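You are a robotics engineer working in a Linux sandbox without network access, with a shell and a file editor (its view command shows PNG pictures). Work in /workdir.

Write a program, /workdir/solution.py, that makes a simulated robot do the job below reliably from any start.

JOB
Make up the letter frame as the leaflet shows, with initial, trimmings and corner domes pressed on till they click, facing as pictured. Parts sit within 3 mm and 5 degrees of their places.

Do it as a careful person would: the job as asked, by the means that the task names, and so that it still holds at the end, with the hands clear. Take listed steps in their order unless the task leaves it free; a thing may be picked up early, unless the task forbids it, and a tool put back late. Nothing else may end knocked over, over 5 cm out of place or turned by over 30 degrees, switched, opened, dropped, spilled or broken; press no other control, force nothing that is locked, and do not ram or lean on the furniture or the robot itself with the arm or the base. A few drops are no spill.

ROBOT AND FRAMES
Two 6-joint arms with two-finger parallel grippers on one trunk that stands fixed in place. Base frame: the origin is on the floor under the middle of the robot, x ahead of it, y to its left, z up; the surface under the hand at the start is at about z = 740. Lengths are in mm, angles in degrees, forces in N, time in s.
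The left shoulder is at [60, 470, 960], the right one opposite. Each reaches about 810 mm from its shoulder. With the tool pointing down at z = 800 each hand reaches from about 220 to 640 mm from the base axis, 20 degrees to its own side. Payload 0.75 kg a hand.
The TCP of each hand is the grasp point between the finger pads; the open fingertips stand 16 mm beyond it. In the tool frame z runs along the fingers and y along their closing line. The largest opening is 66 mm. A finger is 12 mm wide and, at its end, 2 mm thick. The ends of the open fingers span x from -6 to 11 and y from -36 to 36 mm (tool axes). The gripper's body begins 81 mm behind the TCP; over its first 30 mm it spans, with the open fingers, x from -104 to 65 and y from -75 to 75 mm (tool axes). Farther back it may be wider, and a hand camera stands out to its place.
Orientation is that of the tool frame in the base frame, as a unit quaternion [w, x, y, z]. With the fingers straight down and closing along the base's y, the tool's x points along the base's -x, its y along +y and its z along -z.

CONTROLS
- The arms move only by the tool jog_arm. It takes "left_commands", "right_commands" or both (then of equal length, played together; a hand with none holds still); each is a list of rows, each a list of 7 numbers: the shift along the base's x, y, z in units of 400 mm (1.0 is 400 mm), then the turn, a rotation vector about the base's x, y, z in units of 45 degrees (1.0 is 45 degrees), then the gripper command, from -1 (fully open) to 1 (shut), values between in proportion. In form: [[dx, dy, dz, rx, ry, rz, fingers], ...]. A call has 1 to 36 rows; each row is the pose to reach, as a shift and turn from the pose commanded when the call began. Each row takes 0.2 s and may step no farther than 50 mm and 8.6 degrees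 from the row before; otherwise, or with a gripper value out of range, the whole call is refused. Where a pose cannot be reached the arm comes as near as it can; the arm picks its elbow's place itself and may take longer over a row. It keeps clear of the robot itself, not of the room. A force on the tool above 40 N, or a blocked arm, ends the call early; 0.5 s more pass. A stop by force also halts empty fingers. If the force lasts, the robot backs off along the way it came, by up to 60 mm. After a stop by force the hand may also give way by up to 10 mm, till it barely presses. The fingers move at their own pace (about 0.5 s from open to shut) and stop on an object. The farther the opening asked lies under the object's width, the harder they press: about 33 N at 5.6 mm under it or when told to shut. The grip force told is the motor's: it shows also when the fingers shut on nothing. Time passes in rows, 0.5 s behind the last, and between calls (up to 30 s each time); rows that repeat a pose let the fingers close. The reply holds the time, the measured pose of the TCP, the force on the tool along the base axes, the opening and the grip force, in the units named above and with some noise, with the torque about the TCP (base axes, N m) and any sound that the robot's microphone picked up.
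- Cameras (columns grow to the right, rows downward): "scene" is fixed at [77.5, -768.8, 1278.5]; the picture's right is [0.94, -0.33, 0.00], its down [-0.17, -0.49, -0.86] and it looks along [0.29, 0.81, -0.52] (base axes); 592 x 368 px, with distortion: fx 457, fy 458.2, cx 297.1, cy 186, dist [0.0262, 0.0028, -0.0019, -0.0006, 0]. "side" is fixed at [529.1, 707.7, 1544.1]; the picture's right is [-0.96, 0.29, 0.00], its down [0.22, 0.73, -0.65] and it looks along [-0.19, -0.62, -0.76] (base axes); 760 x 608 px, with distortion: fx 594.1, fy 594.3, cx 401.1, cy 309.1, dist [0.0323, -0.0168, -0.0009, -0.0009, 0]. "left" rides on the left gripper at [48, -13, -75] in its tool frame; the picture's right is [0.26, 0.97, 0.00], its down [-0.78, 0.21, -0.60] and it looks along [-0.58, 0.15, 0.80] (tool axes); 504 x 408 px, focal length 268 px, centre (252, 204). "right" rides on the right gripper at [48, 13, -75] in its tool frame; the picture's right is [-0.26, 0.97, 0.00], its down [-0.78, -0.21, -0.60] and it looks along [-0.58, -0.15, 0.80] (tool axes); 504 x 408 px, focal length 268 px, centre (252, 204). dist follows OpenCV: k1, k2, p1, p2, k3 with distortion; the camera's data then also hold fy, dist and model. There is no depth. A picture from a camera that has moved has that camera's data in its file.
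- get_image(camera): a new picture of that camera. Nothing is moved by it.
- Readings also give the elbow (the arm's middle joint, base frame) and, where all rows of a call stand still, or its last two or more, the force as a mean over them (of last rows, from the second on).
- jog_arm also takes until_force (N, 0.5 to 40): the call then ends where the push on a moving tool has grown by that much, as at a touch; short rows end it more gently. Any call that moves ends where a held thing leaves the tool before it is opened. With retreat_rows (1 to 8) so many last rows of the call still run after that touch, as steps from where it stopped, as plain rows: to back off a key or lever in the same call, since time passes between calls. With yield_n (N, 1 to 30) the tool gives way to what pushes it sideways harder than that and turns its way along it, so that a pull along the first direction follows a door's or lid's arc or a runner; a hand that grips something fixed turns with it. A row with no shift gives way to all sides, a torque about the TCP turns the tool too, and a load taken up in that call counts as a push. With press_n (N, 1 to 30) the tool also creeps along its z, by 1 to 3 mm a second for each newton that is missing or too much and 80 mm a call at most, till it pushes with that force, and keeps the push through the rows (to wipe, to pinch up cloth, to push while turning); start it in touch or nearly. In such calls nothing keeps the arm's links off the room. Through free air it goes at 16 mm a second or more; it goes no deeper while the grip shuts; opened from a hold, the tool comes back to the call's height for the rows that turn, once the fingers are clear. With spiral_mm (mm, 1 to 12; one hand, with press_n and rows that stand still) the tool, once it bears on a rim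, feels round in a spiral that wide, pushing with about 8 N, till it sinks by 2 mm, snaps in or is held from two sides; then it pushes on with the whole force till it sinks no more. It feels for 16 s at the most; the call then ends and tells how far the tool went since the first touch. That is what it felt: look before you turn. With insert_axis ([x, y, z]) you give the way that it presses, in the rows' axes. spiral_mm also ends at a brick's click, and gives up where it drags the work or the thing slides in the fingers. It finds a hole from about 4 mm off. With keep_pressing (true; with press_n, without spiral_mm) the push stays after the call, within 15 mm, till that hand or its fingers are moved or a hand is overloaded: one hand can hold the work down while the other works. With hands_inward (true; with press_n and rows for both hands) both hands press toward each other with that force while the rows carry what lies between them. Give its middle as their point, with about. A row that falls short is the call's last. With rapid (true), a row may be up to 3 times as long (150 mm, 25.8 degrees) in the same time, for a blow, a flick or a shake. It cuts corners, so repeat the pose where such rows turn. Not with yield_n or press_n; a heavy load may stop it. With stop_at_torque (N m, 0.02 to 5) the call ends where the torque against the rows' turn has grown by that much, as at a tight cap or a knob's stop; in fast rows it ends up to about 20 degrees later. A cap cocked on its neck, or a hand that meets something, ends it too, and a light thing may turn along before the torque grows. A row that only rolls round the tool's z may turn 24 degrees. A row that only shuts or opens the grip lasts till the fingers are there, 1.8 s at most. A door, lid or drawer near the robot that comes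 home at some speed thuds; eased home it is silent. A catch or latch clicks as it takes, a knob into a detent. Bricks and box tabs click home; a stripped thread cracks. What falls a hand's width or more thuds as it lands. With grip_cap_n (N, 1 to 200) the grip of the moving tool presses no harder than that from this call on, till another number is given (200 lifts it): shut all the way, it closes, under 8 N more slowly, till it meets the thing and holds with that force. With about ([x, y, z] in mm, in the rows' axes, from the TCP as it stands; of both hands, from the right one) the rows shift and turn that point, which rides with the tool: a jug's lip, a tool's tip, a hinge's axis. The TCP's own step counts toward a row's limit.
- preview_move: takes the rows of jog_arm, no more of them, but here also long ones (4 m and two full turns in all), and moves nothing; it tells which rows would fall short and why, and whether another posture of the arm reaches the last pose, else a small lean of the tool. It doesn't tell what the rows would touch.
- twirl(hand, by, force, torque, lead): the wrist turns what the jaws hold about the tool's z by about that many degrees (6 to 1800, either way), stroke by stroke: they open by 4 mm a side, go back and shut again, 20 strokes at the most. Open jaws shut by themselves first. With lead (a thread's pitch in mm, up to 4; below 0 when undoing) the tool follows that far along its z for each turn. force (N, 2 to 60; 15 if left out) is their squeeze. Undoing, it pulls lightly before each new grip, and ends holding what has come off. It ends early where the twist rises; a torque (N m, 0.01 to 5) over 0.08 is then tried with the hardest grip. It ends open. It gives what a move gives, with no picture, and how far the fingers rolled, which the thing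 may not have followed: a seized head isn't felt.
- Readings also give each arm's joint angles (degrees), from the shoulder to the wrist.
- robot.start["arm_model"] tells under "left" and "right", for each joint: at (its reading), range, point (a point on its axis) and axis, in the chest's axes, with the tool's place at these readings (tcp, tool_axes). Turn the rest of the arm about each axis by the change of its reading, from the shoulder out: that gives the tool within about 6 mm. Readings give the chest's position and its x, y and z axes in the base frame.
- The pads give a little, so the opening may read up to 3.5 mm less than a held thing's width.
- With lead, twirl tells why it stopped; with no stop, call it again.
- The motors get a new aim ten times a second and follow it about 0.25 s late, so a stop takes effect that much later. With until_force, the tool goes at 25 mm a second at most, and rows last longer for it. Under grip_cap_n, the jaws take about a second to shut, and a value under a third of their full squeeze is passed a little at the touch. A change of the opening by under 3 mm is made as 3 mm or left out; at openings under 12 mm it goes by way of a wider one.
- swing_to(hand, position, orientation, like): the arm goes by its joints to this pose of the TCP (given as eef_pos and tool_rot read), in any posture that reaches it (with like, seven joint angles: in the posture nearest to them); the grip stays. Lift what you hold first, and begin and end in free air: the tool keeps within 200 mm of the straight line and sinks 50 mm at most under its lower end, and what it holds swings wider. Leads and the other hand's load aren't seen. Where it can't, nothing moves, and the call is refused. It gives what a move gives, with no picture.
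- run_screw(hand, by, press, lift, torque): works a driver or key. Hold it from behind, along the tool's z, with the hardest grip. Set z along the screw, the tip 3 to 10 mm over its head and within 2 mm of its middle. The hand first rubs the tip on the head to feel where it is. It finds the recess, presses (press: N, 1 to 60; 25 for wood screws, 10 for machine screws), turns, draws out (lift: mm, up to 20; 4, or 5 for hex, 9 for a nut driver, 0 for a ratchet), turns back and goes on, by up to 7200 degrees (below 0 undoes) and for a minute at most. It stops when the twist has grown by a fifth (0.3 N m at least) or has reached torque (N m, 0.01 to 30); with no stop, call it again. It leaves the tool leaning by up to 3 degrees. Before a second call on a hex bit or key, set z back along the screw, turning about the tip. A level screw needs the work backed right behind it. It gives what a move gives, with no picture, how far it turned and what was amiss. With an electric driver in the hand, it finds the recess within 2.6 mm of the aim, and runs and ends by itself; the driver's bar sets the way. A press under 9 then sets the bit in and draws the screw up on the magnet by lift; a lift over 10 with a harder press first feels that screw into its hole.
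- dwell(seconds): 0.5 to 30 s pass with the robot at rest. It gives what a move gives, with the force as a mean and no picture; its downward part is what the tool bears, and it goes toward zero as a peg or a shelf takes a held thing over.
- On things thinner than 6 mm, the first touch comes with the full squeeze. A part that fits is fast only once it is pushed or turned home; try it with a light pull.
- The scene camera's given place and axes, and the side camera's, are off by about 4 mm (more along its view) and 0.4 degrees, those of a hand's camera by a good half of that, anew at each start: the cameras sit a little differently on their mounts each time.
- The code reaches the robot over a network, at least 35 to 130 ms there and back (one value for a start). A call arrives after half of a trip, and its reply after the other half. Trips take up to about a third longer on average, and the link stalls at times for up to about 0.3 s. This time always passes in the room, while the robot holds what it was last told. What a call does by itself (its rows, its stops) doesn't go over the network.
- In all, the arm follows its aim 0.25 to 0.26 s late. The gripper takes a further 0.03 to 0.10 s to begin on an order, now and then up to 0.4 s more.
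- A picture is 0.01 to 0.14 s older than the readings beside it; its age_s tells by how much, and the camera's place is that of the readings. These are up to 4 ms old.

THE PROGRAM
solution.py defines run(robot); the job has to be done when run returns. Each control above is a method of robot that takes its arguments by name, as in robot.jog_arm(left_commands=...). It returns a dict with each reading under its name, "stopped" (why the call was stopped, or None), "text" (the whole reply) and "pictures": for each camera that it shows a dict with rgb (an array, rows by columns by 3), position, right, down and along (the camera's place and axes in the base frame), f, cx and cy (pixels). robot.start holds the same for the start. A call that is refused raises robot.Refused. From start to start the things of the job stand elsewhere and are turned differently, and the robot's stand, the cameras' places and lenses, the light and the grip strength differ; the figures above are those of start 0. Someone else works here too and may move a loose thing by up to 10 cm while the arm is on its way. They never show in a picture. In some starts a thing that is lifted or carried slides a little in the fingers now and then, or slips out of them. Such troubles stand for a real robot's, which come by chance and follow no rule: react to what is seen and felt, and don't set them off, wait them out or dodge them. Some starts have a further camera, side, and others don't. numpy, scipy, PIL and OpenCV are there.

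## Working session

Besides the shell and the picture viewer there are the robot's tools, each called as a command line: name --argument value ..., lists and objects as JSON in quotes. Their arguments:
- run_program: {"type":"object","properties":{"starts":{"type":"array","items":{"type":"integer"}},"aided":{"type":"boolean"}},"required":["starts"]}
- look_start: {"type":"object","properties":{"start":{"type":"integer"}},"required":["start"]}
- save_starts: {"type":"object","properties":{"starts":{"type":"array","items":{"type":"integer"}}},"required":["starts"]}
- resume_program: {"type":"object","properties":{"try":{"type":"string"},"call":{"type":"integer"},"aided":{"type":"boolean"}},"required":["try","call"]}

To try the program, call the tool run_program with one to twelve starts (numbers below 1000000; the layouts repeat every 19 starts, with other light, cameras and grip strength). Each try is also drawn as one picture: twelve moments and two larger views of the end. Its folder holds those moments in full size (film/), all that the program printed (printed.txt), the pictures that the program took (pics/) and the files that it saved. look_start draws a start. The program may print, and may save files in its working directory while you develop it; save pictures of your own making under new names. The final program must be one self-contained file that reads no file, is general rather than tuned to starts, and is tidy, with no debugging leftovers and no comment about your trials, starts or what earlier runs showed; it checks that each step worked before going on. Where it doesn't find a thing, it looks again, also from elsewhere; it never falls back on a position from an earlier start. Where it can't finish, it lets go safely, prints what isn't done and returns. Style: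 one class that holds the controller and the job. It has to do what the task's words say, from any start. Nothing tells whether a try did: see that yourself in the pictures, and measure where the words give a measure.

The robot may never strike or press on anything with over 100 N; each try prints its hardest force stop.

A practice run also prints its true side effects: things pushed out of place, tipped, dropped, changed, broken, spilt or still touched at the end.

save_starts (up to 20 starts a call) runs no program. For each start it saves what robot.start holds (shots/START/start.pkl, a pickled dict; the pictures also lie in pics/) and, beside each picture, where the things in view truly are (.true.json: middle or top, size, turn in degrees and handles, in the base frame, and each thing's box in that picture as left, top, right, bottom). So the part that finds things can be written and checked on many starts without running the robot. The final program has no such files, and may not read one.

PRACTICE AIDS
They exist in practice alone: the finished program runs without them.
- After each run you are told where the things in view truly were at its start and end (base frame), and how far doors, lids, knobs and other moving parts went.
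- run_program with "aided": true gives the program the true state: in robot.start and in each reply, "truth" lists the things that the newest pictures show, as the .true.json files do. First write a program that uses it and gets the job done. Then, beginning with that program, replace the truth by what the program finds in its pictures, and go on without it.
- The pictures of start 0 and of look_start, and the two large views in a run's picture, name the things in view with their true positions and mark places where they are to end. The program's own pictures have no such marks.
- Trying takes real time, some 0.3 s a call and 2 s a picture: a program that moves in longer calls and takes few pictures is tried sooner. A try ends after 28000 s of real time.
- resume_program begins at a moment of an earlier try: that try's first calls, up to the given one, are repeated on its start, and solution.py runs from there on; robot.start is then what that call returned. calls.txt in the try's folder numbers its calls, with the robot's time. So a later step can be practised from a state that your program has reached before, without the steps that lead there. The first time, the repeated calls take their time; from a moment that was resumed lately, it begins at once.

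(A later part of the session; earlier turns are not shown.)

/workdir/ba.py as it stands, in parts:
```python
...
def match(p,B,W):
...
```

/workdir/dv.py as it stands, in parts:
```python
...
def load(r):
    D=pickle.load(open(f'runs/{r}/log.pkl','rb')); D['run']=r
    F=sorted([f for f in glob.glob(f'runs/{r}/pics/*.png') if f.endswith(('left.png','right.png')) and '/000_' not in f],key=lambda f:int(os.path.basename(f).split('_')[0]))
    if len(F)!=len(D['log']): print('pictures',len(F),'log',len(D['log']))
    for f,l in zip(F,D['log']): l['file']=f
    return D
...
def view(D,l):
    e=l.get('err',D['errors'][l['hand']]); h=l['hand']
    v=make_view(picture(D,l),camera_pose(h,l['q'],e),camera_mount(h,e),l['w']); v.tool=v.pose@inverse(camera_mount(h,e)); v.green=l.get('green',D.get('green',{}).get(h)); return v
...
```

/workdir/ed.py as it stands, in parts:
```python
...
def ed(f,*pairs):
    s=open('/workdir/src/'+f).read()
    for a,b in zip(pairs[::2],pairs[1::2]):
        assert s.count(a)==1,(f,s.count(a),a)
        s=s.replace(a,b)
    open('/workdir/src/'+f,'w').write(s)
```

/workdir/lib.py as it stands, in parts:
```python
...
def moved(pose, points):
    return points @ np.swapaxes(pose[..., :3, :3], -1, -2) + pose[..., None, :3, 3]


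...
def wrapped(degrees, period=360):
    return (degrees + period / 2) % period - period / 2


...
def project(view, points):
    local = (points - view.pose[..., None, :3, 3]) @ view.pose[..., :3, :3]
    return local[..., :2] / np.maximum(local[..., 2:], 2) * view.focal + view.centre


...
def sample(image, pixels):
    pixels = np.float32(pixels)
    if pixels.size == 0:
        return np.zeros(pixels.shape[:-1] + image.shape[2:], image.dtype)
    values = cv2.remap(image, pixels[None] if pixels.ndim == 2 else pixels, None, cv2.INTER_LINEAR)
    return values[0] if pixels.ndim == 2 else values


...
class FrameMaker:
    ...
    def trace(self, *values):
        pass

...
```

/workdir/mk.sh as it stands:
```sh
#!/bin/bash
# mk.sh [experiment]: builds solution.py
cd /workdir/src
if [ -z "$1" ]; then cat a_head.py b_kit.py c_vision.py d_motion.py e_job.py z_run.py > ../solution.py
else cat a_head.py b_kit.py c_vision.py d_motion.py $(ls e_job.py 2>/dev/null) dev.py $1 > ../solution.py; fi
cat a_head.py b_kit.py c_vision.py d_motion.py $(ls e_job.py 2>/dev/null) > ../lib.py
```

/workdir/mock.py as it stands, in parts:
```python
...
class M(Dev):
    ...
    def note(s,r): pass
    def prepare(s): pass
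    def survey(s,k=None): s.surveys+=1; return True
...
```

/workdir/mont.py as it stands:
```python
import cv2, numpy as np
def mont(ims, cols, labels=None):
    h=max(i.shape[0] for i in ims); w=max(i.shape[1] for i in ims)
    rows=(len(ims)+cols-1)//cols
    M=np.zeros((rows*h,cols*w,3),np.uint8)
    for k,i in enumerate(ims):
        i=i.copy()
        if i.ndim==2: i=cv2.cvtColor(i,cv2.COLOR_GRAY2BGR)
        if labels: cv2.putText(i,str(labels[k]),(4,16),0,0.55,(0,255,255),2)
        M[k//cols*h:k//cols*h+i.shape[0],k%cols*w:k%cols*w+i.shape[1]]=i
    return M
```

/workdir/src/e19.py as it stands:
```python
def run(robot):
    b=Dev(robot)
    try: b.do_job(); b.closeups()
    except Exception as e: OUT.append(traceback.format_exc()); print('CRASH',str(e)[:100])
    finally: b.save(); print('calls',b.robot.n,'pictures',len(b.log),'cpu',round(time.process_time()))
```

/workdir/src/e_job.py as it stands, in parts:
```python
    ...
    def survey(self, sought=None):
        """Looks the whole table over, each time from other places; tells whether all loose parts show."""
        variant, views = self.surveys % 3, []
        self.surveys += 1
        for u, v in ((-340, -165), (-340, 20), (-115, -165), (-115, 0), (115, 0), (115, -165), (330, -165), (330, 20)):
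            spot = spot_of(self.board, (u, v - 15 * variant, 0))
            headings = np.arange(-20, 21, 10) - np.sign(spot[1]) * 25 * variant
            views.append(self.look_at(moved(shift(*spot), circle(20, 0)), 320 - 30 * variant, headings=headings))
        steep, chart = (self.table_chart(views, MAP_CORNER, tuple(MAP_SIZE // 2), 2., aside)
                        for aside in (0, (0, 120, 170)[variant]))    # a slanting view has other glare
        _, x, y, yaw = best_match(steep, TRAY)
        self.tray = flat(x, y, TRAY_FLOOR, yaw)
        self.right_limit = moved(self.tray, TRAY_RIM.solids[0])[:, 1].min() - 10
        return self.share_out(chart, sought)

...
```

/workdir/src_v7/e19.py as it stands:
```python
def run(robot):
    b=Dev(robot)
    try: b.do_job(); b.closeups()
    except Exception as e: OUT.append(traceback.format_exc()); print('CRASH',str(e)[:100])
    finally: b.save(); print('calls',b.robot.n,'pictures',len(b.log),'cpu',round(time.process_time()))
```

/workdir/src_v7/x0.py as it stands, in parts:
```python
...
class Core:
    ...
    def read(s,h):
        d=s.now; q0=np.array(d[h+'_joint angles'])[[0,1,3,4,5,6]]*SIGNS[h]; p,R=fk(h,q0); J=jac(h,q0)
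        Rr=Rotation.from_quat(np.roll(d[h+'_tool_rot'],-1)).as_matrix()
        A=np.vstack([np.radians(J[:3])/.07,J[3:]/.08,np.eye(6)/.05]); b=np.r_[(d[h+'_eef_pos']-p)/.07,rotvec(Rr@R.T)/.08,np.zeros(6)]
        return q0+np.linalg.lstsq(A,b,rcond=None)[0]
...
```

```bash
cd /workdir && python3 - <<'E'
from ed import ed
ed('e_job.py',"for aside in (0, (0, 120, 170)[variant]))","for aside in (0, 120 * (variant > 0)))")
E
./mk.sh e19.py; python3 mock.py 11 2 .15; grep -c . mock.txt; grep -n 'FAILED\|Traceback' mock.txt | head; grep '=====' runs/033_start113/trace.txt | tail -6; python3 raw.py 033_start113 1600-1700 40 | cut -c1-220; head -3 runs/033_start113/calls.txt; grep -n '^16[2-5][0-9]' runs/033_start113/calls.txt | cut -c1-80
```

```text
FAILED card 'types.SimpleNamespace' object has no attribute 'clear'
x
x
FAILED long moulding 'types.SimpleNamespace' object has no attribute 'clear'
No grip found for the long moulding; looking again.
No grip found for the long moulding; looking again.
No grip found for the long moulding; looking again.
No grip found for the long moulding; looking again.
No grip found for the long moulding; looking again.
No grip found for the long moulding; looking again.
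No grip found for the long moulding; looking again.
FAILED long moulding the long moulding would not go on
Stopped: the long moulding would not go on
Not done: corner dome, corner dome, corner dome, corner dome, long moulding, short moulding, long moulding, short moulding, card
407
30:0 FAILED 'types.SimpleNamespace' object has no attribute 'clear'
31:Traceback (most recent call last):
347:2 FAILED 'types.SimpleNamespace' object has no attribute 'clear'
348:Traceback (most recent call last):
409:2 FAILED the long moulding would not go on
1381 ===== short moulding [-104.0 0.0] cpu 95
1431 ===== short moulding [104.0 0.0] cpu 97
1515 ===== corner dome [-104.0 79.0] cpu 103
1609 ===== corner dome [104.0 79.0] cpu 105
1813 ===== corner dome [-104.0 -79.0] cpu 108
1976 ===== corner dome [104.0 -79.0] cpu 114
>> 1604 heard: snap
1605 push -1.4/4 -1.6/6 -4.8/5 -5.6/7 -5.8/8 -6.1/11 -6.3/15 -6.5/16 -7.3/17 -6.9/0 side [.5 .4]
1605 set .00 .00 -1.10 12
1609 placed .83 [.3 .5 -.0] -.00
1609 ===== corner dome [104.0 79.0] cpu 105
1613 inspect corner dome .32 .74 [474.9 -226.6 744.0] -1.38 [2.9 -.6]
1613 plan right 26.42 tilt 55.00 rest (lean .00 False)
1617 above right .62 [1.4 1.8] -.00
1623 push -.1/6 .0/3 side [.2 -.2]
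1623 rise 1.52
1628 between .59 [-.3 -2.0] .00
1631 shut 14.80 .77 [-1.4 .4 .7] -.00
1636 hover .63 [.4 .1] -1.76 .00 14.80
1643 push -1.4/6 -1.3/8 .1/3 side [-.2 .9]
1644 felt 1.39 .89 [-.6 -.4]
1646 hover .63 [.4 .1] -1.84 .00 14.80
1650 at [-.1 .6 .4]
1661 push -2.2/6 -2.6/8 -3.2/7 -5.7/5 -5.9/6 -5.9/5 -6.0/6 -6.9/7 -6.9/8 -7.0/6 -6.3/5 side [-.1 -.1]
1661 set .00 .00 .49 12
1665 placed .65 [.5 3.1 .0] -.00
1694 push -.3/9 -.9/15 -.6/11 -.9/12 -21.0/5 -10.8/4 side [6.7 -5.6]
1694 pressed right 14.95 .80 [1.0 .5] (0 0) -20.34 12
1698 placed .76 [-.7 1.5 1.5] .00
1 1.9 s swing_to
2 3.5 s swing_to
3 3.6 s get_image
1620:1620 2622.3 s jog_arm
1621:1621 2623.2 s jog_arm
1622:1622 2624.2 s jog_arm
1623:1623 2625.1 s jog_arm
1624:1624 2626.3 s jog_arm
1625:1625 2627.3 s jog_arm
1626:1626 2628.2 s jog_arm
1627:1627 2629.3 s dwell
1628:1628 2629.3 s get_image
1629:1629 2631.3 s jog_arm
1630:1630 2632.4 s dwell
1631:1631 2632.4 s get_image
1632:1632 2634.2 s jog_arm
1633:1633 2642.0 s jog_arm
1634:1634 2645.3 s jog_arm
1635:1635 2646.4 s dwell
1636:1636 2646.4 s get_image
1637:1637 2648.2 s jog_arm
1638:1638 2649.4 s jog_arm
1639:1639 2650.3 s jog_arm
1640:1640 2651.3 s jog_arm
1641:1641 2652.2 s jog_arm
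1642:1642 2653.2 s jog_arm
1643:1643 2654.1 s jog_arm
1644:1644 2655.7 s jog_arm
1645:1645 2656.8 s dwell
1646:1646 2656.8 s get_image
1647:1647 2658.0 s jog_arm
1648:1648 2659.2 s jog_arm
1649:1649 2660.1 s jog_arm
1650:1650 2661.1 s jog_arm
1651:1651 2662.0 s jog_arm
1652:1652 2663.0 s jog_arm
1653:1653 2664.0 s jog_arm
1654:1654 2665.0 s jog_arm
1655:1655 2665.9 s jog_arm
1656:1656 2666.9 s jog_arm
1657:1657 2667.8 s jog_arm
1658:1658 2668.8 s jog_arm
1659:1659 2669.7 s jog_arm
```

```bash
cd /workdir && sed -i 's/    def prepare(s): pass/    def prepare(s): pass\n    def anchored(s,v): return v/' mock.py && python3 mock.py 11 2 .15; grep -n 'FAILED\|Traceback' mock.txt | head; python3 resume.py 033_start113 1610 17 18
```

```text
x
x
x
x
The frame is made up.
[(16, 'corner dome'), (17, 'corner dome'), (19, 'corner dome')]
```

resume_program --try "033_start113" --call 1609 --aided true

```text
start 113: the program ran to its end; ended at 2797 s after 128 calls; force stops 0; side effects: none; picture: runs/034_start113/film.png
truly, at the start (base frame, mm): long moulding middle [490.0, 225.0, 746.0], turned 3.0 degrees; short moulding middle [458.0, 312.0, 746.0], turned -4.0 degrees; long moulding middle [471.0, 489.0, 746.0], turned 179.0 degrees; short moulding middle [534.0, 363.0, 746.0], turned 0.0 degrees; mount card middle [428.0, 123.0, 752.0], turned 6.0 degrees; dotted initial middle [431.0, 5.0, 746.0], turned 153.0 degrees; corner dome middle [412.0, -173.0, 751.0], turned -87.0 degrees; corner dome middle [422.0, -347.0, 751.0], turned -87.0 degrees; corner dome middle [475.0, -228.0, 751.0], turned -87.0 degrees; corner dome middle [539.0, -282.0, 751.0], turned -87.0 degrees; large rose middle [535.0, -224.0, 755.0], turned -87.0 degrees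; large rose middle [419.0, -289.0, 755.0], turned -17.0 degrees; small rose middle [472.0, -170.0, 753.0], turned -57.0 degrees; small rose middle [602.0, -336.0, 753.0], turned 53.0 degrees; medium rose middle [482.0, -343.0, 754.0], turned -77.0 degrees; leaf sprig middle [600.0, -169.0, 753.0], turned -37.0 degrees
truly, at the end (base frame, mm): long moulding middle [668.0, 71.0, 754.0], turned -90.0 degrees; short moulding middle [589.0, 175.0, 754.0], turned -180.0 degrees; long moulding middle [509.0, 71.0, 754.0], turned -90.0 degrees; short moulding middle [589.0, -33.0, 754.0], turned -180.0 degrees; mount card middle [607.0, 71.0, 750.0], turned -90.0 degrees; dotted initial middle [606.0, 70.0, 758.0], turned -90.0 degrees; corner dome middle [667.0, 175.0, 767.0], turned -173.0 degrees; corner dome middle [422.0, -347.0, 751.0], turned -87.0 degrees; corner dome middle [668.0, -33.0, 767.0], turned -169.0 degrees; corner dome middle [539.0, -282.0, 751.0], turned -87.0 degrees; large rose middle [631.0, 4.0, 759.0], turned -90.0 degrees; large rose middle [545.0, 138.0, 759.0], turned -90.0 degrees; small rose middle [596.0, 21.0, 757.0], turned -91.0 degrees; small rose middle [584.0, 123.0, 757.0], turned -91.0 degrees; medium rose middle [569.0, -3.0, 758.0], turned -90.0 degrees; leaf sprig middle [538.0, 2.0, 757.0], turned -90.0 degrees
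calls 128 pictures 15 cpu 8
```

```bash
cd /workdir && cut -c1-240 runs/034_start113/trace.txt
```

```text
8 ===== corner dome [104.0 79.0] cpu 1
11 inspect corner dome 0.32 0.77 [474.9 -226.6 744.0] -6.82 [2.9 -0.6]
11 plan right 26.42 tilt 55.00 rest (lean 0.00 False)
15 above right 0.69 [0.5 1.6] -0.00
27    push -0.1/6 0.5/4 side [0.3 0.3]
27 rise 1.10
31 between 0.88 [0.1 -0.2] -0.00
34 shut 14.80 0.81 [-0.7 0.2 0.0] 0.03
40 hover 0.70 [-0.0 -0.0] -0.02 0.00 14.80
56    push -0.7/7 -0.6/8 0.3/3 side [0.0 0.5]
57 felt 0.72 0.95 [0.4 -0.6]
59 hover 0.72 [0.1 -0.0] 0.15 0.00 14.80
77 at [0.0 0.6 -1.3]
87    push -5.2/5 -5.0/6 -6.2/10 -6.5/10 -6.5/7 -6.6/9 -6.5/10 -6.5/9 -6.6/8 -4.5/2 side [0.9 0.3]
87 set 0.00 0.00 -0.85 0
91 placed 0.68 [-1.1 3.3 0.0] -0.00
   >> 105 heard: snap
106    push -0.5/10 -0.7/9 -1.6/12 -1.8/13 -2.4/15 2.5/4 side [1.6 1.1]
106 pressed right 14.95 0.77 [1.8 1.0] (0 0) -2.05 1
110 placed 0.83 [0.6 -0.2 1.5] -0.00
```

```bash
cd /workdir && cat > t111.py <<'E'
from dv import *
ims=[]
def rect(v,B,u0,u1,v0,v1,z,s):
    vv,uu=np.mgrid[v1:v0:-1/s,u0:u1:1/s]; P=moved(B,np.stack([uu,vv,0*uu+z],-1)); return np.uint8((255*(sample(v.image,project(v,P))[...,::-1]/255)**.8).clip(0,255))
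for r in sys.argv[1:]:
    D=load(r); L=[l for l in D['log'] if l['name']=='end']
    if not L: continue
    a=rect(view(D,L[0]),D['board'],-45,45,-62,-32,11.8,5); b=rect(view(D,L[1]),D['board'],-88,-38,25,55,13,5)
    im=np.hstack([a,b]); cv2.putText(im,r,(3,12),0,.45,(255,255,255),1); ims.append(im)
cv2.imwrite('v.png',mont(ims,2))
E
python3 t111.py $(cd runs; ls -d 033_*); ls runs/033_start117/pics | head -30 | tr '\n' ' '
```

```text
000_left.json 000_left.png 000_right.json 000_right.png 000_scene.json 000_scene.png 000_side.json 000_side.png 003_scene.json 003_scene.png 004_side.json 004_side.png 006_left.json 006_left.png 010_left.json 010_left.png 016_left.json 016_left.png 020_left.json 020_left.png 027_left.json 027_left.png 033_left.json 033_left.png 037_left.json 037_left.png 042_left.json 042_left.png 048_left.json 048_left.png 
```

View /workdir/v.png

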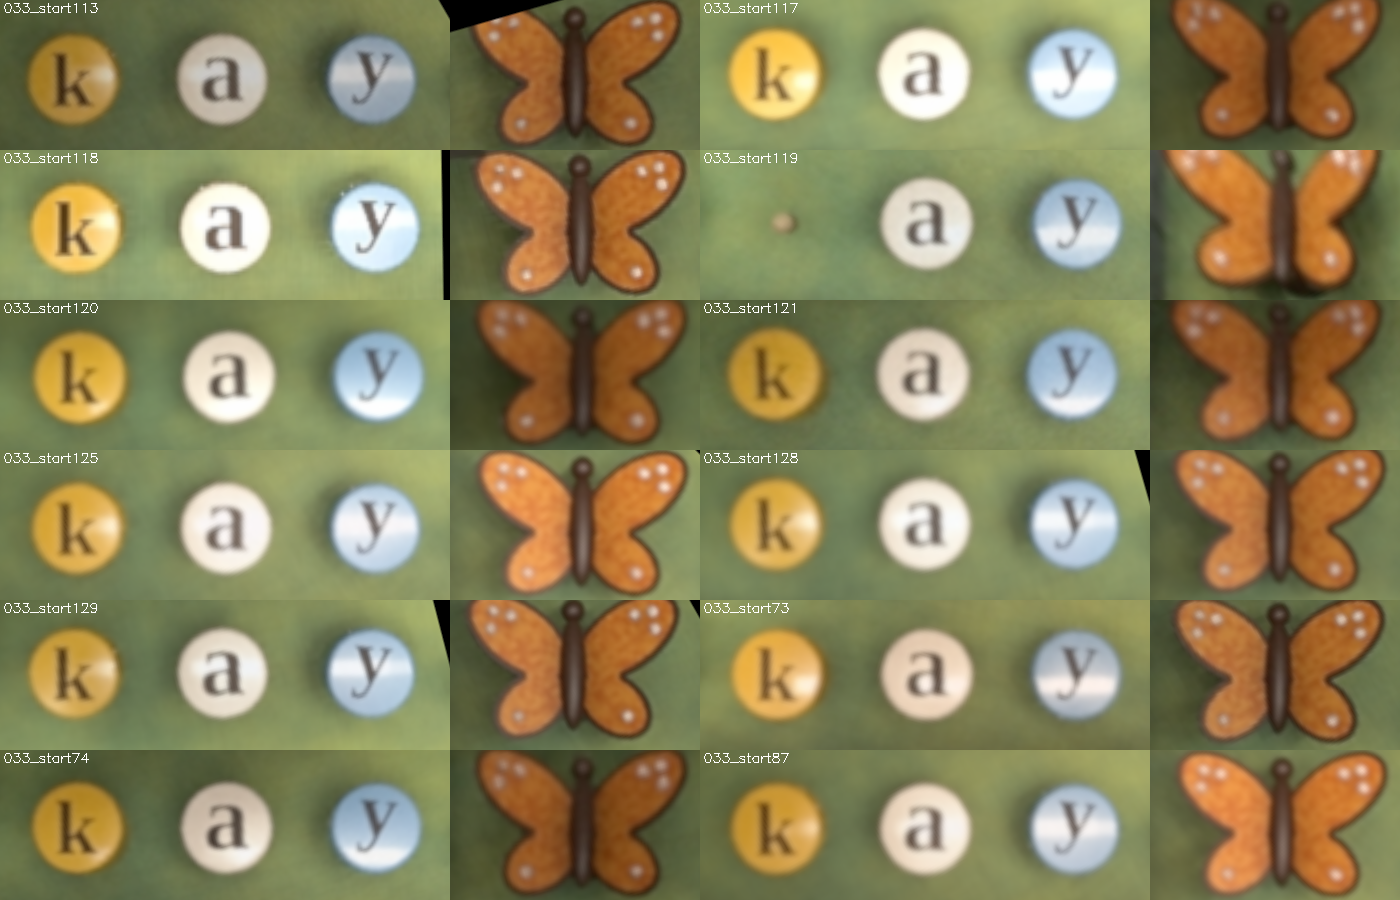

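```bash
cd /workdir && cat > t112.py <<'E'
from dv import *
import collections,re
R=collections.defaultdict(list)
for r in sorted(glob.glob('runs/029_*')+glob.glob('runs/033_*')):
    D=pickle.load(open(r+'/log.pkl','rb')); t=[x['yaw'] for x in D['start'] if 'dome' in x['name']]
    if not t: continue
    seen=set()
    for ln in open(r+'/trace.txt'):
        m=re.match(r'\d+ inspect (\w+ bead|butterfly|leaf sprig|large rose) (\S+) (\S+) \[.*?\] (\S+)',ln)
        if m and m[1] not in seen and float(m[3])>.58: seen.add(m[1]); R[m[1]].append(wrapped(float(m[4])-np.median(t)))
for k,v in R.items(): print(k,np.sort(np.round(v,1)),np.median(v))
E
python3 t112.py; fc-list 2>/dev/null | head -5; find / -name '*.ttf' 2>/dev/null | head
```

```text
yellow bead [37.5 37.8 38.1 38.4 38.5 38.7 38.7 38.7 38.9 38.9 39.  39.1 39.2 39.2 39.2 39.3 39.4 39.5 39.7 39.9 40.  40.3 40.4] 39.099999999999994
white bead [-62.2 -61.9 -61.5 -61.1 -60.9 -60.7 -60.7 -60.5 -60.4 -60.3 -60.3 -60.2 -60.2 -60.2 -60.2 -60.1 -60.1 -59.8 -59.8 -59.6 -59.6 -59.6 -59.3 -59.1] -60.22500000000001
blue bead [28.6 28.9 28.9 29.  29.2 29.3 29.8 30.  30.  30.  30.1 30.2 30.2 30.2 30.5 30.5 30.5 30.6 30.8 30.9 31.  31.2 31.5 31.6] 30.180000000000007
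large rose [-1.3 -0.7 -0.6 -0.5 -0.5 -0.4 -0.1 -0.1 -0.   0.   0.1  0.2  0.2  0.3  0.3  0.3  0.4  0.4  0.4  0.4  0.5  0.8  0.8  0.9] 0.20000000000000284
butterfly [-36.1 -35.7 -35.5 -35.5 -35.4 -35.4 -35.4 -35.  -34.9 -34.8 -34.8 -34.8 -34.8 -34.7 -34.6 -34.6 -34.5 -34.5 -34.4 -34.4 -34.3 -34.2 -34.2 -34.1] -34.754999999999995
leaf sprig [49.  49.5 49.6 49.6 49.7 49.7 49.8 49.8 50.  50.2 50.2 50.2 50.3 50.4 50.5 50.6 50.6 50.6 50.6 50.6 50.6 50.7 50.8 51. ] 50.295
```

```bash
cd /workdir && sed -i 's/    TRIES=7/    TRIES=10/' src/dev.py && ./mk.sh e19.py && rm -rf src_v8 && cp -r src src_v8 && python3 -c "import ast;ast.parse(open('solution.py').read())"
```

```text
(no output)
```

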